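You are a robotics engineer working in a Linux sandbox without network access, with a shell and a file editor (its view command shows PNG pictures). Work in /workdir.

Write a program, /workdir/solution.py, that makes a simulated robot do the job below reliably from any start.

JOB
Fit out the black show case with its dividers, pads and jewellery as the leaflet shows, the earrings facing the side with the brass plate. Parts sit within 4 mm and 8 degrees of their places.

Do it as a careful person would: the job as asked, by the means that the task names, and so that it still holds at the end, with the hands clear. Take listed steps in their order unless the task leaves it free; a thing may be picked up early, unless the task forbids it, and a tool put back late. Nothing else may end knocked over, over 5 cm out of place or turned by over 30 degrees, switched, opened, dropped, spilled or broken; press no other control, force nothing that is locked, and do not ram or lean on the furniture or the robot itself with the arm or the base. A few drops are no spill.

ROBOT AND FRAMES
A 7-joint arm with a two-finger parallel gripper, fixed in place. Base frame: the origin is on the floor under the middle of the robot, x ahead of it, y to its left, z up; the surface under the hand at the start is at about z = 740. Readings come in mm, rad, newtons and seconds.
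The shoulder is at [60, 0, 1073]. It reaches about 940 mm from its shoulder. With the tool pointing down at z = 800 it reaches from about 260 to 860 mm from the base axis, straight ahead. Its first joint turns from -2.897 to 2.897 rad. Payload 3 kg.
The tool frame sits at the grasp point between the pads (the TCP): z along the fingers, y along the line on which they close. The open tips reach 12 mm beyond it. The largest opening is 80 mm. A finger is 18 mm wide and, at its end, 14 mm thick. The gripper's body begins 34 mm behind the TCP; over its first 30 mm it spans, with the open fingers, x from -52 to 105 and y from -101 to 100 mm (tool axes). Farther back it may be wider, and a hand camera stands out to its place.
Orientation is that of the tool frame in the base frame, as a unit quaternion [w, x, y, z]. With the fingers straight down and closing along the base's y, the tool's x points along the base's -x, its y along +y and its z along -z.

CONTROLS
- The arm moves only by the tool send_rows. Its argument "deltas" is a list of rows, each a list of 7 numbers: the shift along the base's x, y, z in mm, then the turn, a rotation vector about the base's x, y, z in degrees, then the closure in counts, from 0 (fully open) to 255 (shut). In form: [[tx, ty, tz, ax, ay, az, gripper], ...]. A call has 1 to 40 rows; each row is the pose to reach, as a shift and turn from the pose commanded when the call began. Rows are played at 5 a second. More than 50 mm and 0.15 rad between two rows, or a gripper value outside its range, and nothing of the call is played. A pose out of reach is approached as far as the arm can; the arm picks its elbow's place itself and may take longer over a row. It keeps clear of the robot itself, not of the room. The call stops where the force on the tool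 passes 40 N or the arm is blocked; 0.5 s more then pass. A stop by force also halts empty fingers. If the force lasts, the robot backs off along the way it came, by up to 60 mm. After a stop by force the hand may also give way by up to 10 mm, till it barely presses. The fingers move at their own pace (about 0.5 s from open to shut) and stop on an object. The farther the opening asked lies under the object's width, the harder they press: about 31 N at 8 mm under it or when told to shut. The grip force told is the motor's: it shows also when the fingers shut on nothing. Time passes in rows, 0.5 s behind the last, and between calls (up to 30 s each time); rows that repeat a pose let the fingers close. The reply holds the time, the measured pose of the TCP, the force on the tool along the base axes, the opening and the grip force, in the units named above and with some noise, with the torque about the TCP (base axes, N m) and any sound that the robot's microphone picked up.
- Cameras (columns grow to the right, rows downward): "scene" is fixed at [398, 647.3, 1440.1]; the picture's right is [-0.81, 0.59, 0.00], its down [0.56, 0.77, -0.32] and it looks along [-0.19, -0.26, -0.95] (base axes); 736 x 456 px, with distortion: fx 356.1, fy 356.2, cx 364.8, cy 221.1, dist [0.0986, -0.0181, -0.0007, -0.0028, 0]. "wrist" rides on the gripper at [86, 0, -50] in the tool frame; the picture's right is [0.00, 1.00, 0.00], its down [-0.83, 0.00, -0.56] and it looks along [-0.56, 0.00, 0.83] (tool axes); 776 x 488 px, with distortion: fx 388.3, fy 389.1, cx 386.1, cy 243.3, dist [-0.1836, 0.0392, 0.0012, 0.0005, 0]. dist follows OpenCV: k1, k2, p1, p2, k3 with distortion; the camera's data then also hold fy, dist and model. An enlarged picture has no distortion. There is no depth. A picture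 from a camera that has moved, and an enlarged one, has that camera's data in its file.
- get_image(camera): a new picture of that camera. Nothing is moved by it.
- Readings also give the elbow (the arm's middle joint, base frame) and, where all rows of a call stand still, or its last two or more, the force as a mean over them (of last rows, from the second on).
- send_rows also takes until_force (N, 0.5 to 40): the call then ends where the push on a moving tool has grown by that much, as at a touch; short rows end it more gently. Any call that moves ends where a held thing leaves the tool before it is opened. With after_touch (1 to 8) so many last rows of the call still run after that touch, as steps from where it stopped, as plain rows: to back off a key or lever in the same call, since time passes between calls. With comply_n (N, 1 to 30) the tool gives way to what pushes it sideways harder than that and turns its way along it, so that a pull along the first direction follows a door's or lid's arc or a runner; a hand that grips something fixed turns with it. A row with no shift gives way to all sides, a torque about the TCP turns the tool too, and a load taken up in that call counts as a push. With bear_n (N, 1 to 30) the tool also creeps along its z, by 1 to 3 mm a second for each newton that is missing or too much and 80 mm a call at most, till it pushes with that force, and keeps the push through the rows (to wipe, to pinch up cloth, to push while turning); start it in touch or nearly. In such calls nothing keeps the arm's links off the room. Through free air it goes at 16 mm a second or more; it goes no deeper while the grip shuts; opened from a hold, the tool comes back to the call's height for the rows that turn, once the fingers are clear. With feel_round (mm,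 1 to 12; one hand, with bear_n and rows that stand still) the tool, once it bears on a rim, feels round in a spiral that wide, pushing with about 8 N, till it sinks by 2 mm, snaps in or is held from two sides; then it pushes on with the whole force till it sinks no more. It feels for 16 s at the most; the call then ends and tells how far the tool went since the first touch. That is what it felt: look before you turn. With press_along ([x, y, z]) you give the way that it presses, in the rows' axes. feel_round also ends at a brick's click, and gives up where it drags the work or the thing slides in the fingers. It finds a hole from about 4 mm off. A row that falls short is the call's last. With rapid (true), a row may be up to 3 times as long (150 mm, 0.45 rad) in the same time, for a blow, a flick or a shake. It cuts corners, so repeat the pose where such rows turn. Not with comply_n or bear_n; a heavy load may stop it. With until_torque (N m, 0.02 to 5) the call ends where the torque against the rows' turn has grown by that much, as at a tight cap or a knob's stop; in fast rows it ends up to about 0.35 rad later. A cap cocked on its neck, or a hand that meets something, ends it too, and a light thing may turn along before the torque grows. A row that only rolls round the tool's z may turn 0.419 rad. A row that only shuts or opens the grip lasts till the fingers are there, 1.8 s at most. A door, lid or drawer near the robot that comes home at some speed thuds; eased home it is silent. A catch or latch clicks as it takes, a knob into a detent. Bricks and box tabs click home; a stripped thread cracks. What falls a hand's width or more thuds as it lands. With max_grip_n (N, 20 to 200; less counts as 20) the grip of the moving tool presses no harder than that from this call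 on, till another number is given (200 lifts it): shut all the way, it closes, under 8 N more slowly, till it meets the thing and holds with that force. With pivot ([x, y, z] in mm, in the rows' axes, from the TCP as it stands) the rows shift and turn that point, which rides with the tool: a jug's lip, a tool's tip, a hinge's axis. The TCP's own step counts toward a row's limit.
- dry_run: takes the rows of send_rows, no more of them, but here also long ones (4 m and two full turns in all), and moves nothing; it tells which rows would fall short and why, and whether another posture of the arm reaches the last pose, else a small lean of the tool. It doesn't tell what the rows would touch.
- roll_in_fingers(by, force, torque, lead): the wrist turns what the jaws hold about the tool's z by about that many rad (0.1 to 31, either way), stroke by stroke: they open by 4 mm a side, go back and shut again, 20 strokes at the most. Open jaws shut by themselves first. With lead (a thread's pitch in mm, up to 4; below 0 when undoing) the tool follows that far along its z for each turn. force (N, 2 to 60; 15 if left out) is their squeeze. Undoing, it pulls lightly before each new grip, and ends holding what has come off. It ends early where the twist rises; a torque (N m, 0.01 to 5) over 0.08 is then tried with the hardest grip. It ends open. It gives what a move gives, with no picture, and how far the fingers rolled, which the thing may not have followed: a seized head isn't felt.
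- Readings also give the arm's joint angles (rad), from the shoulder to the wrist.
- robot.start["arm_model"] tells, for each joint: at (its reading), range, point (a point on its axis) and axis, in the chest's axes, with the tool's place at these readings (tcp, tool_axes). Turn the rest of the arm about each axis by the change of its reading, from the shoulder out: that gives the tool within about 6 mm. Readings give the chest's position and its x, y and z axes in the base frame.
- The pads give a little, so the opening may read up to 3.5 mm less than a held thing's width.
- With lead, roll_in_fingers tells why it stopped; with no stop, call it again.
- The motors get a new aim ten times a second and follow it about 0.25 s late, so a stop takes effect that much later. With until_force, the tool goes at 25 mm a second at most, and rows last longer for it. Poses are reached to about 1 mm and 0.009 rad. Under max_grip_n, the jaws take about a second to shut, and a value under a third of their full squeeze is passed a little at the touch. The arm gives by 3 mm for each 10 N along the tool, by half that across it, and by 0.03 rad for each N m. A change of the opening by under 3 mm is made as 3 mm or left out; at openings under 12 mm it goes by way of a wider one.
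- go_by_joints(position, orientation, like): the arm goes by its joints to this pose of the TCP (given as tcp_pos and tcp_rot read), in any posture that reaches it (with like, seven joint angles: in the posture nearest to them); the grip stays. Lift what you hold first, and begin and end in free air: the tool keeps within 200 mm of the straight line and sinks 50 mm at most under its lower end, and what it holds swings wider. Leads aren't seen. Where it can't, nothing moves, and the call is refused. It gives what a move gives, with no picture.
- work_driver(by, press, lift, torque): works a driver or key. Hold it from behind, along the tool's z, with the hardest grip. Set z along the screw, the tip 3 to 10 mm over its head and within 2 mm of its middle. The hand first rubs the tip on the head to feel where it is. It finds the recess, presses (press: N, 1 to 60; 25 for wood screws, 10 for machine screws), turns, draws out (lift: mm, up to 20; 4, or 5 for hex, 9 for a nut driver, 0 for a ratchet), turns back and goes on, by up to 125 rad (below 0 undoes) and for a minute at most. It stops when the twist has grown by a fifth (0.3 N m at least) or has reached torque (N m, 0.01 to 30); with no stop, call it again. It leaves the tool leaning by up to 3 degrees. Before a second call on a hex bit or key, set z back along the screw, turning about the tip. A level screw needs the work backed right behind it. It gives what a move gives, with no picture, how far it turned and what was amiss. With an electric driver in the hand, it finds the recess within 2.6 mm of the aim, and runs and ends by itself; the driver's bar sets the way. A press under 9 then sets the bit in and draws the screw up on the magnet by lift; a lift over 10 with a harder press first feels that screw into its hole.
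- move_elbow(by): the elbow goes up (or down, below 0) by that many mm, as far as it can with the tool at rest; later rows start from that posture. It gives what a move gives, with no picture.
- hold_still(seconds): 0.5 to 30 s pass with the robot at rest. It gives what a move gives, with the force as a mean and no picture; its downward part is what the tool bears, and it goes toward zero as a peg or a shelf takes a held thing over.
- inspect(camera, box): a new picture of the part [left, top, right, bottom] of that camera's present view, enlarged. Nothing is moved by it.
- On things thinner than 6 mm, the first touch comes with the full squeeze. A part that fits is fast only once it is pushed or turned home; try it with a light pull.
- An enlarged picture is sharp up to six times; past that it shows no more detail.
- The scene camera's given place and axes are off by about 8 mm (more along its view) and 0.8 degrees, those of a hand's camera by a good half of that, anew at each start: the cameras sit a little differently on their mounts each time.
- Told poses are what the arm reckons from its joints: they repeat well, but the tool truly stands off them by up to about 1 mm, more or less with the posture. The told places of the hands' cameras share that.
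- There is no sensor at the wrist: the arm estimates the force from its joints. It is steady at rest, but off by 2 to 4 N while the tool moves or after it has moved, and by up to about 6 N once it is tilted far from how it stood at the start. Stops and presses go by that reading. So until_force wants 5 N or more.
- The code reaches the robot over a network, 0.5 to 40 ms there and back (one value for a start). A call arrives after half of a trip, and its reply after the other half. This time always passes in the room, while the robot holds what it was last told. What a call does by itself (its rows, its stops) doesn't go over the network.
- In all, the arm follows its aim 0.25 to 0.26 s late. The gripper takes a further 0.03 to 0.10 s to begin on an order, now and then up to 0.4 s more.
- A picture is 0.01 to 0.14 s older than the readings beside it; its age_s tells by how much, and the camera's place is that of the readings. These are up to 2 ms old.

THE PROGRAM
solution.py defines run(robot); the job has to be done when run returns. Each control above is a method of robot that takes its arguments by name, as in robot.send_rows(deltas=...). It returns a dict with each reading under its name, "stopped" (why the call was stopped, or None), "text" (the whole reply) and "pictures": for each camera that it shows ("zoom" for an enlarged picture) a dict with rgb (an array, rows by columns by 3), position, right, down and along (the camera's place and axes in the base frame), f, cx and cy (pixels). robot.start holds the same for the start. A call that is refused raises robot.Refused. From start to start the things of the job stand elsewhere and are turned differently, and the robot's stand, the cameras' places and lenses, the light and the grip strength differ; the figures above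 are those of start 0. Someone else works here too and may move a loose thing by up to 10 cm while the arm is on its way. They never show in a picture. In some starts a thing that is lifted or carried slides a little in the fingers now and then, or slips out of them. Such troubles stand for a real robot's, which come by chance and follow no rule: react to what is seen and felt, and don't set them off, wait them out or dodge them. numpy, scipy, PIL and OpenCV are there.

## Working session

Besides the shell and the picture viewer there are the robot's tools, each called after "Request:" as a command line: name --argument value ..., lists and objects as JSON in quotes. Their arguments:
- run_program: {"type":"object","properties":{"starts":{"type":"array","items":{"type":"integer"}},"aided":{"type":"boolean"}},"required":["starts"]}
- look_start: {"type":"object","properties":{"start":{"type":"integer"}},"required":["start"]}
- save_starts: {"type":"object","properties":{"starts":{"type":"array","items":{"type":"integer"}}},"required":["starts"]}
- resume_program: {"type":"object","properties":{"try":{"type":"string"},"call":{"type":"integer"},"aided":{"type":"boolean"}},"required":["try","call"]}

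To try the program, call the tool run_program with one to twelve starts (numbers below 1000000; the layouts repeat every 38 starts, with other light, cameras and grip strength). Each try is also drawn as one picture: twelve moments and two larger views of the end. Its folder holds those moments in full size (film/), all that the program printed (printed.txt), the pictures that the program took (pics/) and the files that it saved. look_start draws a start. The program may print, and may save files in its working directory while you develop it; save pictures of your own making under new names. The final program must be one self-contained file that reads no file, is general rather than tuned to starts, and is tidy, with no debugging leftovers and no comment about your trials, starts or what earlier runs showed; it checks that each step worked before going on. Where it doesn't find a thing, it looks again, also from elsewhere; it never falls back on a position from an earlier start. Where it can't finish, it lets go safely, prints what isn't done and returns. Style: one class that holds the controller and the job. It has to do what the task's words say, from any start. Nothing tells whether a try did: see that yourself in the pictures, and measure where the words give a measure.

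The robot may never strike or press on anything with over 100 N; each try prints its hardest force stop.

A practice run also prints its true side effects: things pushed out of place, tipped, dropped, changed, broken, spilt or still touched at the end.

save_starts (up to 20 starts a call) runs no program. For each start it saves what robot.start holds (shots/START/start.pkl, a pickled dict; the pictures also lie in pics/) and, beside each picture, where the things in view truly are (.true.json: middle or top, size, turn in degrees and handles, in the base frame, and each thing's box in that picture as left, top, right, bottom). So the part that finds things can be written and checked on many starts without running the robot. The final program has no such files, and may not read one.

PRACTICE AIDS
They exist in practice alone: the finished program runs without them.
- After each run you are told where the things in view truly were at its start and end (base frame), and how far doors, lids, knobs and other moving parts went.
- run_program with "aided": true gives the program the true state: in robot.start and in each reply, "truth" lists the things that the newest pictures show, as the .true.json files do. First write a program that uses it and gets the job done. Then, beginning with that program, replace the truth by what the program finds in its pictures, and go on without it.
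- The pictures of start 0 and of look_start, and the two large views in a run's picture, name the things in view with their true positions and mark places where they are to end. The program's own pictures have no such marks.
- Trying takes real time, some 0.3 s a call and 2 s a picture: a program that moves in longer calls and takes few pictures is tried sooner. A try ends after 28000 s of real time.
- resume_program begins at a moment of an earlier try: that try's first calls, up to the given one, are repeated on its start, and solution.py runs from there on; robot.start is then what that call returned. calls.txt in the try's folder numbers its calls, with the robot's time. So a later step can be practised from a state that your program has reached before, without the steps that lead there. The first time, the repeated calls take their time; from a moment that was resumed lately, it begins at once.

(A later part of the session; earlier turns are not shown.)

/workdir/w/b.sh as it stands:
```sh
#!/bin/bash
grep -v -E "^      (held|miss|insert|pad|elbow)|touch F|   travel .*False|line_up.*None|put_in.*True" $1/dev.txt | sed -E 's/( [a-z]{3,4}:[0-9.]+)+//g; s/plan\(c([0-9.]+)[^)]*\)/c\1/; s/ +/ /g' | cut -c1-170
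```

```bash
cd /workdir; cat src/e_job.py
```

```text
    # ------------------------------------------------------------ choosing a grip

    def stance(self, item):
        """The pose in which the jaws take a thing: they set a card or divider upright if it leans a little."""
        return levelled(item.pose) if item.form.thin and tilt_of(item.pose) < 10 * DEG else item.pose

    def strain(self, pose):
        """What it costs the arm to work at a pose."""
        if not (self.in_reach(pose) and self.in_reach(shifted(pose, 70 * UP))):
            return np.inf
        lean, yaw = self.lean_and_yaw(pose)
        return ((np.linalg.norm(lean) / (16 * DEG)) ** 2 + max(0.0, self.arm_shape(pose)[0] - 685) ** 2 / 300
                + 0.1 * abs(yaw - heading(pose[:3, 3] - self.shoulder) - 0.5) ** 2)

    def squeeze(self, pose, opening, without):
        """What it costs that the hand comes near other things on its way down to a pose."""
        way = [backed_off(pose, height) for height in (0, 4, 22, 45)]
        fingers = finger_points(opening)
        floor, beside = self.room(way[:1], fingers, without), self.room(way[1:], fingers, without)
        body = self.room(way, HAND_BODY, without) if floor > 0.6 and beside > 1.5 else 0
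        return max(0.0, 5.5 - beside) ** 2 / 3 + max(0.0, 16 - body) ** 2 / 25 if body > 6 else np.inf

    def plan(self, item, goals, step=None, along=(), ways=None):
        """The best grip that serves both where a thing is and at one of the goals.

        With a step, the goals are its seat in the case. along names what moves with the thing.
        """
        known, refused, stance, queue = {}, set(), self.stance(item), []

        def key(pose):
            return (np.round(pose, 3) + 0.0).tobytes()

        def rated(rate, pose, *more):
            entry = rate.__name__, key(pose), more[:1]
            if entry not in known:
                known[entry] = rate(pose, *more)
            return known[entry]

        def widest(pose, span, plays, without):
            return min((rated(self.squeeze, pose, span + 2 * play, without) + rank / 2, span + 2 * play)
                       for rank, play in enumerate(plays))

        for grip, goal in product(ways or GRIPS[item.form.kind], goals):
            drop = max(step.drop, grip.drop) if step else 0.0
            take, put = stance @ grip.approach, shifted(goal, drop * UP) @ grip.pose
            cost = (grip.cost + rated(self.strain, take) + rated(self.strain, put) + 0.1 * (2 - take[:3, 0] @ put[:3, 0])
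                    + 10 * sum(np.linalg.norm((take - pose)[:3, 3]) < 10 and abs(take[:3, 1] @ pose[:3, 1]) > 0.9
                               for pose in self.blocked))
            if cost < np.inf:
                queue.append((cost, len(queue), SimpleNamespace(grip=grip, goal=goal, drop=drop, take=take, put=put,
                                                                opening=None, path=None)))
        heapify(queue)
        while queue and len(refused) < 20:
            cost, number, plan = heappop(queue)
            if key(plan.take) in refused or key(plan.put) in refused:
                continue
            if plan.opening is None:
                extra, plan.opening = widest(plan.take, plan.grip.span, (6, 3.5), [item])
                if extra < np.inf:
                    more, plan.release = widest(plan.put, plan.grip.span, (6, 2.5), [item, *along])
                    plan.cost = cost + extra + more
                    if plan.cost < np.inf:
                        heappush(queue, (plan.cost, number, plan))
                continue
            high_take, high_put = shifted(plan.take, 70 * UP), shifted(plan.put, 70 * UP)
            if self.reaches(high_take, plan.take, high_take, high_put, plan.put):
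                return plan
            refused.add(key(plan.put if self.reaches(high_take, plan.take) else plan.take))
        return None

    # ------------------------------------------------------------ taking and putting

    def take(self, item, plan, views):
        """Grips a thing that the views have just shown."""
        self.open_to(plan.opening)
        if not self.travel(backed_off(plan.take, 42)):
            return False
        near = self.look()
        if not (self.is_there(item, near) and self.refit(item, [*views, near], 1.5)):
            return False
        goal = self.stance(item) @ plan.grip.approach
        if not self.move(goal, 5, until_force=7) and np.linalg.norm((self.tool - goal)[:3, 3]) > 2:
            self.blocked.append(goal)
            self.let_go(plan.opening)
            self.take_stock()
            return False
        self.open_to(plan.grip.width - 9 if plan.grip.width > 21 else 0)
        return self.got_hold(item, plan)

    def got_hold(self, item, plan):
        """Notes the thing as held if the shut jaws have it, and backs off if not."""
        if not self.grips(plan):
            self.let_go(plan.opening)
            return False
        self.held, item.astray = item, False
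        self.hold = self.gripped = inverse(plan.grip.pose)
        return True

    def grips(self, plan):
        """Whether the jaws stand as far apart as the thing is wide."""
        return max(plan.grip.width - 5, 0.4) < self.opening < plan.grip.width + 3.5

    def is_there(self, item, view):
        spread = (1.5, 1.5, 1.5, 0.02, 0.02, 0.02)
        return fit_pose([view], item.form, item.pose, spread, (6, 4, 2), self.blockers(item))[1] > 0.4

    def let_go(self, opening):
        """Opens a little and backs off upwards."""
        if self.held:
            self.held.pose, self.held = self.tool @ self.hold, None
        self.open_to(opening)
        self.move(backed_off(self.aim, 45), 10)

    def divider_slide(self, view):
        """How far the held divider has slid along its length, going by where its colour ends."""
        pose, shifts = view.tool @ self.gripped, np.arange(-15, 15, 0.25)
        side = np.sign(carry(inverse(pose), view.camera[:3, 3])[0])
        colours = colours_at([view], carry(pose, np.outer(side * (self.held.form.half[0] + shifts), (1, 0, 0))))
        end = np.cumsum(np.r_[0, tint(colours * 2, "pale wood") - tint(colours, "black") - 0.1]).argmax()
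        return side * shifts[end] if 8 < end < len(colours) - 8 and abs(shifts[end]) > 1.5 else 0.0

    def refit_held(self, view):
        """Measures how the thing sits in the fingers and tells whether it is still there."""
        form = self.held.form
        if form.height == DIVIDER_HEIGHT:
            self.gripped = self.gripped @ flat(self.divider_slide(view), 0, 0)
        spin = 0.05 if form.turns == 4 else 0.01
        spreads = [(1.5, 0.6, 1.2, 0.012, 0.03, spin), (7, 1, 7, 0.02, 0.25, 4 * spin)]
        if form is CARD:
            # Seen edge-on, a card shows only where it hangs to the side.
            spreads = [(0.01, 0.6, 0.01, 0.02, 1e-4, spin)]
        fits = [best_fit([view], form, [view.tool @ self.gripped], spread, (8, 4, 2), (), view.tool, draws)
                for spread, draws in zip(spreads, (1000, 6000))]
        (pose, support), slid = fits[0], fits[-1]
        self.dev("held", support, slid[1], inverse(view.tool) @ pose @ inverse(self.gripped), inverse(view.tool) @ slid[0] @ inverse(self.gripped))
        if slid[1] > max(support + 0.05, 0.45):
            pose, support = slid
            self.gripped = inverse(view.tool) @ pose
        if support > 0.4:
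            self.hold = inverse(view.tool) @ pose
        return support > 0.4

    def refit_base(self, view, step):
        """Measures what a part goes into or onto, and returns the pose of the part's seat."""
        case, height = self.refit_case(view), step.seat[2, 3] - CASE_FLOOR
        if not height:
            return None if case is None else case @ step.seat
        pad = next(part for part in self.parts if part.seat is not None and part.form.half[0] == PAD_HALF
                   and np.hypot(*(part.seat - step.seat)[:2, 3]) < 10)
        pose, support = fit_pose([view], pad.form, pad.pose, (0.7, 0.7, 0.5, 0.003, 0.003, 0.01), (4, 3, 2),
                                 self.blockers(pad) + self.held_solids(view))
        self.dev("pad", support, (inverse(pad.pose) @ pose)[:3, 3])
        if support < 0.45 and case is None:
            return None
        return alike(pad.form, pose if support > 0.45 else pad.pose, self.case.pose) @ flat(0, 0, height)

    def line_up(self, step, spin):
        """Brings the held part to just above the mouth of its seat, measuring both together."""
        item, height, lags = self.held, step.mouth + step.sag + 4, [np.zeros(6)]
        corners = np.array([(x, y, 0) for x, y in product(*zip(-item.form.half, item.form.half))])
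        if not self.travel(shifted(self.case.pose @ step.seat @ spin, (height + 32) * UP) @ inverse(self.hold)):
            return None
        for attempt in range(9):
            view = self.look()
            if not self.refit_held(view):
                return None
            seat = self.refit_base(view, step)
            if seat is None:
                self.seek_case()
                return None
            now = view.tool @ self.hold
            wanted = shifted(levelled(seat @ spin), height * UP)
            if not item.form.turns:
                wanted = alike(item.form, wanted, now)
            miss = carry(wanted, corners) - carry(now, corners)
            self.dev("miss", (miss @ wanted[:3, :3])[[0, 3]])
            if np.abs(miss[:, :2]).max() < step.play + 0.04 * attempt and np.abs(miss[:, 2]).max() < 1.5:
                break
            # The joints stick: come in the same way each time, and allow for how far the arm lags.
            lag = inverse(view.tool) @ self.aim
            lags += [np.r_[lag[:3, 3], turn_vector(lag)]] * bool(attempt)
            aim = wanted @ inverse(self.hold) @ twist(np.mean(lags, 0))
            aside = pose_of(aim[:3, 3] + turn(UP * heading(aim[:3, 3])) @ (1.5, 2.5, 5), turn(UP * 0.03) @ aim[:3, :3])
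            if not self.follow(self.between(self.aim, aside, 10) + [aside] + [shifted(aim, k * UP) for k in (3, 1.5, 0)]):
                return None
        return seat

    def insert(self, step, plan, seat):
        """Lowers the lined-up part to its seat; where it catches, it is tried a little to each side."""
        def height():
            return (self.tool @ self.hold)[2, 3] - seat[2, 3]

        start, top, end = self.aim, height(), plan.drop or -2.0
        for tries, nudge in enumerate((None, None, (0.8, 0), (-0.8, 0), (0, 0.8), (0, -0.8), (0.8, 0.8), (-0.8, -0.8),
                      (0.8, -0.8), (-0.8, 0.8))):
            levels, line = [height()], shifted(start, seat[:3, :2] @ (nudge or (0, 0)))
            if nudge:
                self.follow([shifted(self.aim, 3 * UP), *[shifted(line, (levels[0] + 3 - top) * UP)] * 2])
                levels = [levels[0] + 2, levels[0] + 1]
            while levels[-1] > end:
                free = end + step.sag + 5 < levels[-1] < step.mouth - 3 and step.form is not SHORT
                levels.append(max(levels[-1] - (3 if free else 1.2), end))
            self.follow([shifted(line, (level - top) * UP) for level in levels], until_force=6)
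            self.dev("insert", nudge, height(), self.force)
            if not self.grips(plan):
                return False
            if height() < plan.drop + step.sag + 3 + min(tries, 3):
                return True
        self.move(start, 3)
        return False

    def put_in(self, step, plan):
        """Carries the held part to its seat and leaves it there."""
        spin = inverse(self.case.pose @ step.seat) @ plan.goal
        self.rise(14, 3)
        for _ in range(4):
            seat = self.line_up(step, spin) if self.grips(plan) else None
            if seat is not None and self.insert(step, plan, seat):
                self.let_go(plan.release)
                return True
        self.put_down(plan, plan.take)
        return False

    def put_down(self, plan, pose):
        """Sets the held thing down with the tool at a pose; one that has slipped out is lost."""
        item = self.held
        if self.grips(plan) and self.travel(shifted(pose, 25 * UP)):
            self.move(shifted(pose, -UP), 3, until_force=6)
        held = self.grips(plan)
        self.let_go(min(plan.opening, plan.release))
        if not held:
            item.astray = True
            self.lose(item)
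        return held

    def check_seat(self, item, step):
        """Looks at a part that has been put in, from more sides while in doubt, and notes its seat."""
        form, views = item.form, []
        seat = alike(form, step.seat, inverse(self.case.pose) @ item.pose)
        tips = np.minimum(2 / form.half[::-1], 0.05)
        for side in np.array([0, 30, -30]) * DEG:
            item.pose, item.seat = self.case.pose @ seat, seat
            view, item.seat = self.close_view(item, side), None
            if view is None or self.refit_case(view) is None and not self.seek_case():
                continue
            views, goal = [view, *views], self.case.pose @ seat
            (item.pose, support), off = (
                best_fit(views, form, [goal], (doubt, doubt, doubt, *tips, 0.02), (6, 4, 2), self.blockers(item))
                for doubt in (0.8, 3))
            if off[1] > support + 0.05:
                item.pose, support = off
            shift = np.linalg.norm(carry(item.pose, form.middle) - carry(goal, form.middle))
            angle = np.linalg.norm(turn_vector(inverse(goal) @ alike(form, item.pose, goal)))
            self.dev("seat", carry(inverse(goal), carry(item.pose, form.middle)) - form.middle, angle / DEG, support)
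            if support > 0.5 and shift < 3.2 and angle < 7 * DEG:
                item.pose, item.seat, item.astray = goal, seat, False
                return True
        item.astray = True
        return False

    # ------------------------------------------------------------ getting at awkward things

    def slide_card_holder(self, shifts):
        """Slides the card holder, with its cards, to the first that can be done of these shifts from its home."""
        holder = self.card_holder
        for _ in range(3):
            views = self.examine(holder)
            if views is None:
                return False
            home = holder.pose if self.holder_home is None else alike(CARD_HOLDER, self.holder_home, holder.pose)
            cards = [part for part in self.parts if part.form is CARD and part.seat is None and part.pose is not None]
            goals = [shifted(home, shift) for shift in shifts]
            plans = (self.plan(holder, [goal], along=cards) for goal in goals if self.is_clear(holder, goal, cards))
            plan = next(filter(None, plans), None)
            if plan is None:
                return False
            if self.take(holder, plan, views):
                self.holder_home, start = home, self.tool
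                self.move(plan.put, 8, until_force=12)
                for card in cards:
                    card.pose = self.tool @ inverse(start) @ card.pose
                self.let_go(plan.opening)
                if np.linalg.norm((holder.pose - plan.goal)[:2, 3]) < 8:
                    return self.examine(holder) is not None
        return False

    def is_clear(self, item, pose, along=(), margin=8):
        """Whether a thing has room to stand at a pose."""
        points = carry(pose, skin((*-item.form.half, 4), (*item.form.half, item.form.height), 8))
        return gap(points, self.solids([item, self.board, *along])) > margin

    def bring_nearer(self, item, views):
        """Moves a part that no grip serves to an easier place; a card goes with its holder."""
        if item.form is CARD:
            return self.slide_card_holder([-way * self.board.pose[:3, 1] for way in (140, 100, 60)])
        places = [self.board.pose @ flat(x, y, BOARD_HEIGHT) for x, y in product((-260, -150, 150, 260), (-90, 0))]
        goals = [place @ flat(0, 0, 0, yaw * DEG) for place in places if self.is_clear(item, place)
                 for yaw in range(0, 360, 90)]
        plan = self.plan(item, goals)
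        if plan is not None:
            self.relocate(item, plan, views)
        return plan is not None

    def relocate(self, item, plan, views):
        """Carries a thing to a place outside the case."""
        astray = item.astray
        if not self.take(item, plan, views):
            return False
        self.rise(14, 3)
        item.astray = astray
        return self.put_down(plan, plan.put)

    def front_edge(self, along):
        """A place at the foot of the board's front edge; its y points to the board."""
        return self.board.pose @ flat(along, -BOARD.half[1], 0)

    def pusher(self, item, place):
        """The tool's pose on the table from which the sides of its fingers can push up to the board's edge."""
        def cost(pose):
            return (self.strain(pose) + self.squeeze(pose, 50, [item])
                    + self.squeeze(shifted(pose, 16 * place[:3, 1]), 50, [item, self.board]))

        best = min((place @ pose_of((0, -31, 13.5), tool_axes(yaw)) for yaw in (np.pi / 2, -np.pi / 2)), key=cost)
        return best if cost(best) < np.inf else None

    def push_upright(self, item, place):
        """Pushes the foot of a divider that leans on the board's edge up to that edge."""
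        start = self.pusher(item, place)
        self.open_to(50)
        if start is None or not self.travel(shifted(start, 25 * UP)):
            return False
        self.move(start, 3, until_force=6)
        self.move(shifted(self.aim, 20 * place[:3, 1]), 1.2, until_force=5)
        self.move(shifted(self.aim, -6 * place[:3, 1]), 2)
        self.rise(45)
        item.pose = place @ flat(0, -2, 0)
        return True

    def stand_up(self, item, views):
        """Takes a fallen divider one step towards standing, and tells whether there was a way.

        It is laid over the board's front edge, where it tips onto its foot, and then pushed upright.
        """
        lie = inverse(self.front_edge(0)) @ item.pose
        if -22 < lie[1, 3] < 0 and lie[2, 3] < 5 and lie[1:3, 2].min() > 0.3 and abs(lie[0, 0]) > 0.97:
            return self.push_upright(item, self.front_edge(lie[0, 3]))
        if item.pose[2, 1] > 0:
            item.pose = item.pose @ flat(0, 0, 0, np.pi)
        for place in (self.front_edge(along * side) for along in range(80, 351, 30) for side in (1, -1)):
            goal = place @ flat(0, -4.5, BOARD_HEIGHT + 0.5) @ laid_flat(item.form)[1]
            if self.is_clear(item, goal, margin=4) and self.pusher(item, place) is not None:
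                plan = self.plan(item, [goal], ways=GRIPS["fallen divider"])
                if plan is not None:
                    if self.relocate(item, plan, views):
                        item.pose = place @ pose_of((0, -14, 1.6), turn([-55 * DEG, 0, 0]))
                    return True
        return False

    def touch_down(self, pose):
        """Feels for the floor under the fingertips; returns how much higher than the pose they just clear it."""
        if not self.travel(shifted(pose, 25 * UP)):
            return None
        if self.move(shifted(pose, -3 * UP), 1.5, until_force=5):
            return 0.0
        self.note(self.robot.hold_still(seconds=0.5))
        height = self.tool[2, 3] - pose[2, 3] + 0.5
        self.dev("touch", height)
        if height < 4:
            return height
        self.rise(45)
        return None

    def herd(self, item, start, goal, axis, span):
        """Steers a thing over its floor with the fingers round or behind it, and tells whether there was room.

        The hand goes from the level pose start to goal, its jaws a little more than span apart along that axis.
        """
        course, fingers, form = steering(start, goal, axis), finger_points(span + 2.5), item.form
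        core = carry(item.pose, skin((8 - form.half[0], 0, 8), (form.half[0] - 8, 0, form.height - 8), 6))
        core[:, 2] = top = carry(item.pose, form.edges[:, :3])[:, 2].max()
        if self.room(course[::2], carry(inverse(start), core), [item, self.board]) < 0:
            return False
        wide = span + 12 if span else 0
        for grip in sorted(grips((90 * axis - 90, 90 * axis + 90), span, 0), key=lambda grip: grip.cost)[:10]:
            path = [pose @ grip.pose for pose in course]
            tips = np.vstack([carry(pose, fingers[fingers[:, 2] == 12]) for pose in path[::2]])
            floor = floor_under(tips, self.solids([item], 1.0))
            path = [shifted(pose, (max(floor, self.table_z + 1) - start[2, 3]) * UP) for pose in path]
            if (floor < top - 1 and all(map(self.in_reach, path)) and self.room(path[::2], HAND_BODY, [item]) > 5
                    and self.room(path[::2], fingers, [item]) > 0.5
                    and self.room([path[0], shifted(path[0], 20 * UP)], finger_points(wide), [item]) > 0.5):
                self.open_to(wide)
                height = self.touch_down(path[0])
                if height is not None:
                    self.move(shifted(path[0], height * UP))
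                    self.open_to(span + 2.5 if span else 0)
                    self.follow([shifted(pose, height * UP) for pose in path], until_force=8)
                    item.pose = shifted(self.aim @ inverse(path[0]) @ item.pose, -height * UP)
                    self.let_go(wide)
                return True
        return False

    def push_clear(self, item):
        """Pushes a divider that is too close to something along its length, away from the case."""
        lie = flat(*carry(item.pose, item.form.middle), heading(item.pose[:3, 0]))
        lies = sorted((lie, lie @ flat(0, 0, 0, np.pi)), key=lambda pose: pose[:3, 0] @ (self.case.pose - lie)[:3, 3])
        starts = [pose @ flat(-item.form.half[0] - 19, 0, 0) for pose in lies]
        return any(self.herd(item, start, start @ flat(way, 0, 0), 0, 0) for start, way in product(starts, (90, 60, 35)))

    def plan_scoop(self, item, pose, step):
        """A plan to scoop up a card that lies at a pose, if its top end stands out over a ledge."""
        plans, former = [], item.pose
        for side in (1, -1) if item.form is CARD and abs(pose[2, 1]) > 0.97 else ():
            path, item.pose = scooping(pose, side)
            if (self.room(path, finger_points(79), [item]) > -1.5 and self.room(path, HAND_BODY, [item]) > 1.5
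                    and self.reaches(shifted(path[0], 25 * UP), *path[::3])):
                grip = max(GRIPS["card"], key=lambda grip: np.sum((item.pose @ grip.pose * path[-1])[:3, :3]))
                plan = self.plan(item, self.goals(step), step, ways=[grip])
                if plan is not None:
                    plan.path = path
                    plans.append(plan)
        item.pose = former
        return min(plans, key=lambda plan: plan.cost, default=None)

    def scoop(self, item, plan):
        """Tips a lying card up with one jaw and then shuts the other onto it."""
        self.open_to(79)
        height = self.touch_down(plan.path[0])
        if height is None:
            return False
        self.follow([shifted(pose, height * UP) for pose in plan.path[:1] + plan.path])
        down = -np.sign(self.aim[2, 1]) * self.aim[:3, 1]
        for opening in range(70, 0, -9):
            self.open_to(opening if opening > 12 else 0, 4.5 * down)
        return self.got_hold(item, plan)

    def bring_to_ledge(self, item, views, step):
        """Takes a fallen card one step towards a ledge where it can be scooped up, and tells whether there was a way.

        A card would buckle if it were squeezed edge to edge. So one that lies face up is carried by its
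        earrings onto the divider holder, and one that lies face down is steered to the board's front edge.
        """
        within, face_up = laid_flat(CARD)[1], item.pose[2, 1] < 0
        if face_up and self.examine(self.divider_holder):
            ledges = [self.divider_holder.pose @ flat(0, 0, DIVIDER_HOLDER.height, k * np.pi / 2)
                      @ flat(0, DIVIDER_HOLDER.half[1 - k % 2] - 16, 0) @ within for k in range(4)]
            goals = [pose for pose in ledges if self.plan_scoop(item, pose, step)]
            plan = self.plan(item, goals, ways=GRIPS["earrings"])
            if plan is not None:
                self.relocate(item, plan, views)
                return True
        lie = flat(*carry(item.pose, CARD.middle)[:2], self.table_z + BOARD_HEIGHT, heading(item.pose[:3, 2]) - np.pi / 2)
        cages = (flat(0, 0, 0), 1, CARD.height), (flat(0, 0, 0), 0, 50), (flat(0, 18, 0), 0, 50)
        for along in () if face_up else (330, 380, 280, -330):
            goal = self.front_edge(along) @ flat(0, 16, BOARD_HEIGHT + 3, np.pi)
            if (self.plan_scoop(item, goal @ within @ flat(0, 0, 0, np.pi), step)
                    and any(self.herd(item, lie @ cage, goal @ cage, *more) for cage, *more in cages)):
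                return True
        # Hemmed in, it is first steered out into the open.
        for way, yaw, (cage, axis, span) in product((90, -90, 140, -140), (0, 20, -20, 40, -40), cages):
            goal = lie @ cage @ flat(0, 0, 0, yaw * DEG) @ pose_of(way * np.eye(3)[axis])
            pose = goal @ inverse(cage) @ within
            if (self.beyond_board(pose[:3, 3]) < -30 and self.is_clear(item, pose, margin=20)
                    and self.herd(item, lie @ cage, goal, axis, span)):
                return True
        return False

    def make_accessible(self, item, views, step):
        """Does something about a part that no grip serves, and returns how much of the patience that used up."""
        fallen = item.form.thin and tilt_of(item.pose) > 20 * DEG
        if fallen and item.form is CARD:
            return not self.bring_to_ledge(item, views, step)
        if self.stand_up(item, views) if fallen else self.bring_nearer(item, views):
            return not fallen
        return 0.5 if item.form.kind in NOTCHES and item.astray and self.push_clear(item) else 1.5

    # ------------------------------------------------------------ the job

    def choose(self, step):
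        """The nearest of the loose parts that suit a step."""
        parts = [part for part in self.parts
                 if part.form is step.form and part.colour == step.colour and part.seat is None]
        return min(parts, key=lambda part: np.inf if part.pose is None
                   else np.hypot(*(part.pose[:3, 3] - self.shoulder)[:2]))

    def goals(self, step):
        count = step.form.turns or len(ALL_ROUND)
        return [self.case.pose @ step.seat @ flat(0, 0, 0, 2 * np.pi * k / count) for k in range(count)]

    def fit_part(self, step):
        """Gets a part into its seat, starting over whenever something goes wrong on the way."""
        item, moves = self.choose(step), 0
        for _ in range(16):
            views = self.examine(item)
            if views is None:
                return False
            astray_by = np.linalg.norm((self.case.pose @ step.seat - item.pose)[:3, 3])
            if astray_by < 6 and self.check_seat(item, step):
                return True
            plan = self.plan(item, self.goals(step), step) or self.plan_scoop(item, item.pose, step)
            if plan is None or item.form is CARD and plan.cost > 6 and not (moves or item.astray):
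                moves += self.make_accessible(item, views, step)
            elif ((self.scoop(item, plan) if plan.path else self.take(item, plan, views))
                  and self.put_in(step, plan) and self.check_seat(item, step)):
                return True
            if moves > 3:
                break
        return False

    def prepare(self):
        """Finds the case, its front and the things round it."""
        for _ in range(3):
            views = self.measure_case()
            if views:
                guess, self.leaflet.pose = self.leaflet.pose, None
                self.spot(views[1])
                self.leaflet.pose = guess if self.leaflet.pose is None else self.leaflet.pose
                if self.board.pose is not None and self.find_plate(views[0] + views[1]):
                    return True
        return False

    def seated(self, step):
        """The part that sits where a step wants it, if any."""
        return next((part for part in self.parts if part.form is step.form and part.seat is not None
                     and np.allclose(part.seat[:3, 3], step.seat[:3, 3])), None)

    def fit_out(self, first=0):
        """Does the steps in their order until one fails, and then looks again at the parts that stand loose."""
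        done = all(map(self.fit_part, STEPS[first:]))
        for step in STEPS if done else ():
            if step.form is CARD and not self.check_seat(self.seated(step), step):
                self.fit_part(step)
        if self.holder_home is not None and not self.slide_card_holder([np.zeros(3)]):
            print("Not done: the card holder is not back in its place.")

    def do_job(self):
        try:
            if self.prepare():
                self.fit_out()
            else:
                print("The show case, its brass plate or the board under it was not found.")
        except self.robot.Refused as refusal:
            print("The robot refused a call:", refusal)
        if self.held:
            self.rise(self.table_z - self.aim[2, 3], 3, until_force=6)
            self.let_go(min(self.opening + 10, 80))
        self.retreat()
        for step in STEPS:
            if self.seated(step) is None:
                print(f"Not done: the {thing(step.form, step.colour).name} at {step.seat[:2, 3]} mm in the case.")


def run(robot):
    ShowCaseFitter(robot).do_job()
```

```bash
cd /workdir; cp -r src /tmp/src_031; python w/build.py --resume 022_start251 13 --main w/main_d.py --loud "take scoop bring_to_ledge relocate put_in check_seat push_clear stand_up bring_nearer"; cat src/c_arm.py
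```

```text
resume 022_start251 call 389


# ---------------------------------------------------------------- the controller and the job

def thing(form, colour=None):
    """Something on the table; seat is its pose in the case's axes once it has been put in.

    A thing that has gone astray may lie anyhow; last is the point where it was last known to be.
    """
    name = form.kind if colour in (None, form.kind) else f"{colour} {form.kind}"
    return SimpleNamespace(name=name, form=form, colour=colour, pose=None, seat=None, astray=False, last=None)


class ShowCaseFitter:
    """Moves the arm, keeps track of the things on the table and does the job."""

    def __init__(self, robot):
        self.robot = robot
        self.grip = 0
        self.note(robot.start)
        self.aim = self.tool
        picture = robot.start["pictures"]["wrist"]
        self.told_mount = inverse(self.tool) @ pose_of(picture["position"], self.camera_axes(picture))
        self.mount, self.gain = self.told_mount, np.ones(3, np.float32)
        model = robot.start["arm_model"]
        self.shoulder = np.add(robot.start["chest position"], model["point"][1])
        low, high = model["range"][6]
        self.yaw_range = (-high + 0.1, -low - 0.1)

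        self.table_z, self.middle = TABLE_Z, None
        self.facing = heading(self.tool[:3, 3] - self.shoulder)
        self.case, self.board, self.leaflet = thing(CASE), thing(BOARD, "cloth"), thing(LEAFLET)
        self.divider_holder, self.card_holder = thing(DIVIDER_HOLDER, "wood"), thing(CARD_HOLDER, "wood")
        self.parts = [thing(step.form, step.colour) for step in STEPS]
        self.things = [self.case, self.board, self.leaflet, self.divider_holder, self.card_holder, *self.parts]
        self.held = self.hold = self.gripped = None
        self.holder_home, self.blocked = None, []

    # ------------------------------------------------------------ readings

    def note(self, reply):
        w, x, y, z = reply["tcp_rot"]
        self.tool = pose_of(reply["tcp_pos"], Rotation.from_quat([x, y, z, w]).as_matrix())
        self.force = np.array(reply["force"], float)
        self.opening, self.stopped = reply["grip_width"], reply["stopped"]
        self.elbow, self.joints = np.array(reply["elbow"]), reply["joint angles"]

    @staticmethod
    def camera_axes(picture):
        axes = np.array([picture["right"], picture["down"], picture["along"]]).T
        return Rotation.from_matrix(axes).as_matrix()

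    def look(self):
        """A picture of the hand camera, with the arm at rest."""
        self.note(self.robot.hold_still(seconds=0.5))
        picture = self.robot.get_image(camera="wrist")["pictures"]["wrist"]
        # The camera's axes are told more finely than the tool's.
        self.tool = pose_of(self.tool[:3, 3], self.camera_axes(picture) @ self.told_mount[:3, :3].T)
        image = picture["rgb"].astype(np.float32) / 255 * self.gain
        return SimpleNamespace(
            image=image, field=edge_field(image, 0.8), tool=self.tool, camera=self.tool @ self.mount,
            focal=np.array([picture["f"], picture.get("fy", picture["f"])]),
            centre=np.array([picture["cx"], picture["cy"]]), dist=picture.get("dist", np.zeros(5)), places={},
            fingers=[placed(box(*corners), self.tool, 1.2) for corners in finger_boxes(self.opening)])

    # ------------------------------------------------------------ reach and clearance

    def lean_and_yaw(self, pose):
        """Splits the tool's turn; the yaw is unwrapped the way the last joint can go."""
        lean = swing(-UP, pose[:3, 2])
        middle = heading(pose[:3, 3] - self.shoulder) + np.mean(self.yaw_range)
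        yaw = heading((turn(-lean) @ pose[:3, :3] @ TOOL_DOWN)[:, 0])
        return lean, middle + wrapped(yaw - middle)

    def arm_shape(self, pose):
        """The distance from the shoulder to the wrist, and the angle of the sixth joint."""
        arm = pose[:3, 3] - 207 * pose[:3, 2] - self.shoulder
        along = arm @ pose[:3, 2]
        across = np.linalg.norm(arm - along * pose[:3, 2]) - 88
        stretch = np.hypot(across, along)
        forearm = np.arccos(np.clip((392.8 ** 2 + stretch ** 2 - 326.6 ** 2) / (2 * 392.8 * stretch), -1, 1))
        return stretch, np.arctan2(across, along) - forearm - 0.2115

    def in_reach(self, pose):
        yaw = self.lean_and_yaw(pose)[1] - heading(pose[:3, 3] - self.shoulder)
        stretch, bend = self.arm_shape(pose)
        return 195 < stretch < 710 and bend > -0.45 and self.yaw_range[0] < yaw < self.yaw_range[1]

    def reaches(self, *poses):
        """Asks the arm whether it can go through these poses."""
        path = [pose for start, end in zip((self.aim, *poses), poses)
                for pose in self.between(start, end, 300, 0.8)]
        try:
            return "fall short" not in self.robot.dry_run(deltas=self.rows(path))["text"]
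        except self.robot.Refused:
            return False

    def solids(self, without=(), grow=0.0):
        """What is known to stand in the room, less these things and the one in the hand."""
        return [placed(solid, item.pose, grow) for item in self.things
                if item.pose is not None and not any(item is other for other in (self.held, *without))
                for solid in item.form.solids]

    def room(self, poses, points, without=()):
        """How far points that ride with the tool stay clear of everything at these poses."""
        points = np.vstack([carry(pose, points) for pose in poses])
        # Little is known of the room beyond the ends of the board, so the hand keeps out of it.
        beyond = 0 if self.board.pose is None else np.abs(carry(inverse(self.board.pose), points)[:, 0]).max()
        return min(gap(points, self.solids(without)), points[:, 2].min() - self.table_z, BOARD.half[0] + 140 - beyond)

    def hand_points(self):
        load = [carry(self.hold, self.held.form.edges[:, :3])] if self.held else []
        return np.vstack([HAND_BODY, finger_points(self.opening)[::3], *load])

    # ------------------------------------------------------------ motion

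    def between(self, start, end, step=45.0, angle=0.14):
        """Poses along a straight line, as far apart as two rows may be."""
        (lean0, yaw0), (lean1, yaw1) = self.lean_and_yaw(start), self.lean_and_yaw(end)
        shift = end[:3, 3] - start[:3, 3]
        count = np.ceil(max(np.linalg.norm(shift) / step, 1,
                            (np.linalg.norm(lean1 - lean0) + abs(yaw1 - yaw0)) / angle))
        return [pose_of(start[:3, 3] + k * shift,
                        turn(lean0 + k * (lean1 - lean0)) @ tool_axes(yaw0 + k * (yaw1 - yaw0)))
                for k in np.arange(1, count + 1) / count]

    def rows(self, poses):
        return [[*map(float, pose[:3, 3] - self.aim[:3, 3]),
                 *map(float, turn_vector(pose[:3, :3] @ self.aim[:3, :3].T) / DEG), self.grip]
                for pose in poses]

    def follow(self, poses, **options):
        """Plays the poses as rows and tells whether the arm got to the last one."""
        for first in range(0, len(poses), 40):
            part = poses[first:first + 40]
            reply = self.robot.send_rows(deltas=self.rows(part), **options)
            self.note(reply)
            self.aim = part[-1]
            if self.stopped or "out of reach" in reply["text"]:
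                self.aim = self.tool
                return False
        return True

    def move(self, pose, step=45.0, **options):
        return self.follow(self.between(self.aim, pose, step), **options)

    def rise(self, height, step=10.0, **options):
        return self.move(shifted(self.aim, UP * height), step, **options)

    def open_to(self, opening, shift=0.0):
        grip = int(np.clip(round(255 * (1 - opening / 80)), 0, 255))
        if grip != self.grip:
            self.grip = grip
            self.follow([shifted(self.aim, shift)])

    def ahead(self, distance, height, axes):
        """A pose above the table, in front of the shoulder."""
        return pose_of(self.shoulder * (1, 1, 0) + turn(UP * self.facing) @ (distance, 0, self.table_z + height), axes)

    def retreat(self):
        """Takes the hand high above the near side of the table, and the arm into its plain posture."""
        rest = self.ahead(380, 300, tool_axes(self.facing))
        self.rise(max(0.0, self.table_z + 160 - self.aim[2, 3]), 20)
        self.move(pose_of(rest[:3, 3], self.aim[:3, :3]))
        x, y, z, w = Rotation.from_matrix(rest[:3, :3]).as_quat().tolist()
        with suppress(self.robot.Refused):
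            self.note(self.robot.go_by_joints(position=rest[:3, 3].tolist(), orientation=[w, x, y, z],
                                              like=[float(self.facing), -0.4, 0, 2.6, 0, 0.9, 0]))
            self.aim = self.tool if self.stopped else rest
            self.dev("retreat", self.tool, rest, self.joints)

    def travel(self, pose):
        """Goes up, across and down to a pose, as low as the things on the way allow."""
        points, step = self.hand_points(), 35.0 if self.held else 45.0

        def raised(corner, height):
            return shifted(corner, UP * max(0.0, self.table_z + height - carry(corner, points)[:, 2].min()))

        for hubs, height in product(((), (self.aim, pose)), range(64, 200, 22)):
            corners = [raised(corner, height) for corner in
                       (self.aim, *[self.ahead(480, 120, end[:3, :3]) for end in hubs], pose)]
            across = [p for start, end in zip(corners, corners[1:]) for p in self.between(start, end, step)]
            needed = min(14, self.room(corners[:1], points) - 1, self.room(corners[-1:], points) - 1)
            if all(map(self.in_reach, across)) and self.room(across, points) > max(needed, 4):
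                return self.follow(self.between(self.aim, corners[0], 20) + across
                                   + self.between(corners[-1], pose, 20))
        return False

    def lift_elbow(self):
        """Brings the elbow back up when it has wandered to a side."""
        aside = unit(np.cross(UP, self.tool[:3, 3] - 207 * self.tool[:3, 2] - self.shoulder))
        if abs(aside @ (self.elbow - self.shoulder)) > 70:
            self.dev("elbow", aside @ (self.elbow - self.shoulder))
            self.note(self.robot.move_elbow(by=300))
            self.dev("elbow", aside @ (self.elbow - self.shoulder), self.tool, self.aim)

    def camera_pose(self, target, distance, yaw, slant):
        """The tool's pose that has the camera look at a point, slant off the vertical."""
        axes = tool_axes(yaw, slant - np.arccos(self.mount[2, 2]))
        return pose_of(target - axes @ carry(self.mount, (0, -0.08 * distance, distance)), axes)

    def view_of(self, target, distance, yaws, slants=(30, 38, 46, 54, 62, 20, 10), without=()):
        """A picture of a point from the first of these sides that the hand can get to."""
        if abs(self.joints[2]) > 0.8 and not self.held:
            # The upper arm has twisted round, which would soon bring the first joint to its limit.
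            self.retreat()
        for yaw, slant in product(yaws, slants):
            pose = self.camera_pose(np.array(target), distance, yaw, slant * DEG)
            eye = carry(pose, self.mount[:3, 3])
            if (self.in_reach(pose) and self.room([pose], self.hand_points()) > 14
                    and not hidden(eye, np.array([target]) + 8 * UP, self.solids(without, -1))[0]
                    and self.reaches(pose) and self.travel(pose)):
                self.lift_elbow()
                return self.look()
        return None
```

Request:
resume_program --try "022_start251" --call 389 --aided true

```text
start 251: the program ran to its end; ended at 1593 s after 672 calls; force stops 0; side effects: none; picture: runs/031_start251/film.png
truly, at the start (base frame, mm): black show case middle [527.0, 406.0, 764.0], turned -45.0 degrees; long divider middle [429.0, 306.0, 765.0], turned -45.0 degrees; short divider middle [404.0, 282.0, 765.0], turned -45.0 degrees; short divider middle [379.0, 257.0, 765.0], turned -45.0 degrees; cream slotted pad middle [445.0, 596.0, 758.0], turned -41.0 degrees; pink earring card middle [818.0, 180.0, 785.0], turned -45.0 degrees; cream slotted pad middle [340.0, 656.0, 758.0], turned -45.0 degrees; black earring card middle [698.0, 300.0, 785.0], turned -45.0 degrees; cream slotted pad middle [346.0, 480.0, 758.0], turned 135.0 degrees; teal earring card middle [758.0, 240.0, 785.0], turned -45.0 degrees; blue finger pad middle [283.0, 560.0, 770.0], turned -73.0 degrees; gold band ring middle [225.0, 452.0, 753.0], turned 173.0 degrees; narrow gold bangle middle [145.0, 547.0, 755.0], turned -171.0 degrees; blue finger pad middle [623.0, 218.0, 770.0], turned -45.0 degrees; silver band ring middle [736.0,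 168.0, 753.0], turned 96.0 degrees; narrow silver bangle middle [509.0, 87.0, 754.0], turned -101.0 degrees
truly, at the end (base frame, mm): black show case middle [527.0, 406.0, 764.0], turned -45.0 degrees; long divider middle [527.0, 406.0, 766.0], turned -45.0 degrees; short divider middle [555.0, 378.0, 766.0], turned -135.0 degrees; short divider middle [499.0, 434.0, 766.0], turned -135.0 degrees; cream slotted pad middle [555.0, 435.0, 764.0], turned -45.0 degrees; pink earring card middle [384.0, 300.0, 764.0], turned 44.0 degrees; cream slotted pad middle [612.0, 378.0, 764.0], turned 135.0 degrees; black earring card middle [542.0, 445.0, 798.0], turned -44.0 degrees; cream slotted pad middle [498.0, 491.0, 764.0], turned 135.0 degrees; teal earring card middle [608.0, 377.0, 794.0], turned -45.0 degrees; blue finger pad middle [442.0, 434.0, 776.0], turned -45.0 degrees; gold band ring middle [443.0, 434.0, 764.0], turned 157.0 degrees; narrow gold bangle middle [498.0, 378.0, 778.0], turned 159.0 degrees; blue finger pad middle [555.0, 321.0, 776.0], turned -45.0 degrees; silver band ring middle [556.0, 322.0, 764.0], turned 96.0 degrees; narrow silver bangle middle [498.0, 377.0, 766.0], turned -88.0 degrees
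FAILED card black
FAILED card pink
seated 14 real 1005
```

```bash
cd /workdir; w/b.sh runs/031_start251 | head -220
```

```text
== step 13 card/black call 389 t 546 real 0
 take black card c0.4 -> True open 1.0 v1
DROP black card row 7 at [553.9 434.3 880.9] call 402
 put_in card/black c0.4 -> False v1
 refit black card 7 -> False v9
 refit black card 7 -> False v16
 examine black card -> None v19
 STRAY black card MISSING [520.27 504.71 774.28] tilt -1 board [-75. 130. 35.] truth ([542.0, 445.0, 798.0], -44.0, 79, [767.0, 829.0])
 fit_part card/black -> False v19
FAILED card black
== step 14 card/teal call 486 t 735 real 252
 take teal card c0.5 -> True open 1.0 v21
DROP teal card row 8 at [612.1 377.3 881.3] call 498
 put_in card/teal c0.5 -> False v21
 STRAY teal card found [600.73 385.23 792.76] tilt 4 board [ 66. 103. 54.] truth ([600.0, 384.0, 794.0], -45.0, 4, [762.0, 826.0])
 take teal card c0.4 -> True open 1.0 v27
DROP teal card row 1 at [611.7 380.3 854. ] call 532
 put_in card/teal c0.4 -> False v28
 STRAY teal card found [607.97 377.87 792.8 ] tilt 4 board [ 77. 102. 54.] truth ([608.0, 377.0, 794.0], -45.0, 4, [762.0, 826.0])
 seat [-2.63 -2.18 0.31] 4.33 0.822
 seat [-2.36 -1.89 -0.13] 4.54 0.811
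 check_seat teal card card/teal -> True v35
== step 15 card/pink call 563 t 895 real 388
 take pink card c0.9 -> True open 1.0 v37
 ! sound 575 ['heard: thud']
DROP pink card row 5 at [771.4 230.6 913.9] call 575
 put_in card/pink c0.9 -> False v37
 STRAY pink card found [776.1 233.97 776.02] tilt 17 board [297. 119. 37.] truth ([782.0, 230.0, 784.0], 45.0, 90, [759.0, 809.0])
 take pink card c6.1 -> False open 22.1 v42
 STRAY pink card found [776.25 234.31 776.02] tilt 16 board [297. 120. 37.] truth ([782.0, 230.0, 784.0], 45.0, 90, [759.0, 809.0])
 take pink card c6.0 -> False open 22.1 v44
 STRAY pink card found [776.04 234.19 775.78] tilt 17 board [297. 119. 37.] truth ([782.0, 230.0, 784.0], 45.0, 90, [759.0, 809.0])
 take pink card c6.4 -> False open 22.1 v46
 STRAY pink card found [776.21 233.84 775.87] tilt 17 board [298. 119. 37.] truth ([782.0, 230.0, 784.0], 45.0, 90, [759.0, 809.0])
 take pink card c6.4 -> False open 22.1 v48
 refit pink card 7 -> False v50
 STRAY pink card found [785.99 224.25 775.46] tilt 20 board [311. 119. 37.] truth ([782.0, 230.0, 784.0], 45.0, 90, [759.0, 809.0])
 take pink card c14.7 -> False open 22.1 v56
 STRAY pink card found [786.35 224.18 775.2 ] tilt 20 board [312. 120. 36.] truth ([782.0, 230.0, 784.0], 45.0, 90, [759.0, 809.0])
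 take pink card c14.7 -> False open 22.1 v58
 STRAY pink card found [786.28 224.28 774.94] tilt 20 board [311. 120. 36.] truth ([782.0, 230.0, 784.0], 45.0, 90, [759.0, 809.0])
 take pink card c14.6 -> False open 22.1 v61
 STRAY pink card found [786.2 224.1 775.07] tilt 20 board [312. 119. 36.] truth ([782.0, 230.0, 784.0], 45.0, 90, [759.0, 809.0])
 take pink card c14.5 -> True open 4.2 v64
 ! sound 695 ['heard: thud']
DROP pink card row 5 at [742.3 277.5 914.5] call 695
 put_in card/pink c14.5 -> False v64
 STRAY pink card found [799.34 248.14 758.67] tilt 90 board [304. 146. 20.] truth ([800.0, 249.0, 761.0], 46.0, 90, [749.0, 773.0])
 take pink card c9.5 -> True open 30.6 v71
 relocate pink card c9.5 -> True v71
 bring_to_ledge pink card card/pink -> True v71
 STRAY pink card found [379.89 258.14 760.87] tilt 90 board [ -0. -143. 22.] truth ([380.0, 258.0, 764.0], 134.0, 90, [761.0, 766.0])
 scoop pink card c3.0 -> False v73
 ! call 774 None F [0.6, -1.1, 0.2] open 22.1 at [370.4, 265.0, 935.8] t: 1239.8
tcp_pos: [370.4, 265.0, 935.8]
tcp_rot: [0.082, 0.378, 0.902, 0.193]
force: [0.6, -1.1, 0.2]
torque: [0.05, 0.02, 0.09]
grip_width: 22.1
gripper_force: 0.1
joint angles: [2.85, 0.529, -1.918, 2.8, 1.391, 0.412, 0.504]
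elbow: [-47.0, 112.9, 1360.1]
out of reach, approached as far as the arm
 retreat P(328.5 267.9 1039.3 y-134.97 t179.7) P(328.5 268.6 1038.9 y-134.99 t180.0) [0.773,-0.485,0.01,2.65]
 refit pink card 7 -> False v75
 STRAY pink card found [388.2 267.21 760.74] tilt 90 board [ -1. -131. 22.] truth ([389.0, 267.0, 764.0], 134.0, 90, [761.0, 766.0])
 take pink card c0.4 -> True open 30.7 v82
 relocate pink card c0.4 -> True v82
 bring_to_ledge pink card card/pink -> True v82
 refit pink card 7 -> False v84
 STRAY pink card found [375.86 309.11 761.26] tilt 90 board [ -39. -110. 23.] truth ([376.0, 309.0, 764.0], 45.0, 90, [761.0, 766.0])
 touch 0.0709
 scoop pink card c2.9 -> False v89
 refit pink card 7 -> False v91
 STRAY pink card found [384.64 298.34 761.31] tilt 90 board [ -25. -112. 23.] truth ([385.0, 299.0, 764.0], 45.0, 90, [761.0, 766.0])
 retreat P(328.5 268.5 1038.5 y-134.72 t179.9) P(328.5 268.6 1038.9 y-134.99 t180.0) [0.766,-0.48,0.019,2.64]
 refit pink card 1.5 -> False v98
 take pink card c0.1 -> False open 44.0 v98
 relocate pink card c0.1 -> False v98
 bring_to_ledge pink card card/pink -> True v98
 refit pink card 7 -> False v100
 STRAY pink card found [384.85 298.75 761.04] tilt 90 board [ -25. -111. 22.] truth ([385.0, 299.0, 764.0], 45.0, 90, [761.0, 766.0])
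 retreat P(328.1 268.8 1039.4 y-134.82 t179.8) P(328.5 268.6 1038.9 y-134.99 t180.0) [0.77,-0.48,0.016,2.64]
 take pink card c0.1 -> True open 30.7 v107
 relocate pink card c0.1 -> True v107
 bring_to_ledge pink card card/pink -> True v107
 STRAY pink card found [374.44 309.35 761.1 ] tilt 90 board [ -40. -111. 22.] truth ([375.0, 310.0, 764.0], 44.0, 90, [761.0, 766.0])
 touch 0.153
 scoop pink card c2.9 -> False v109
 fit_part card/pink -> False v109
FAILED card pink
end t 1593 real 1005
```

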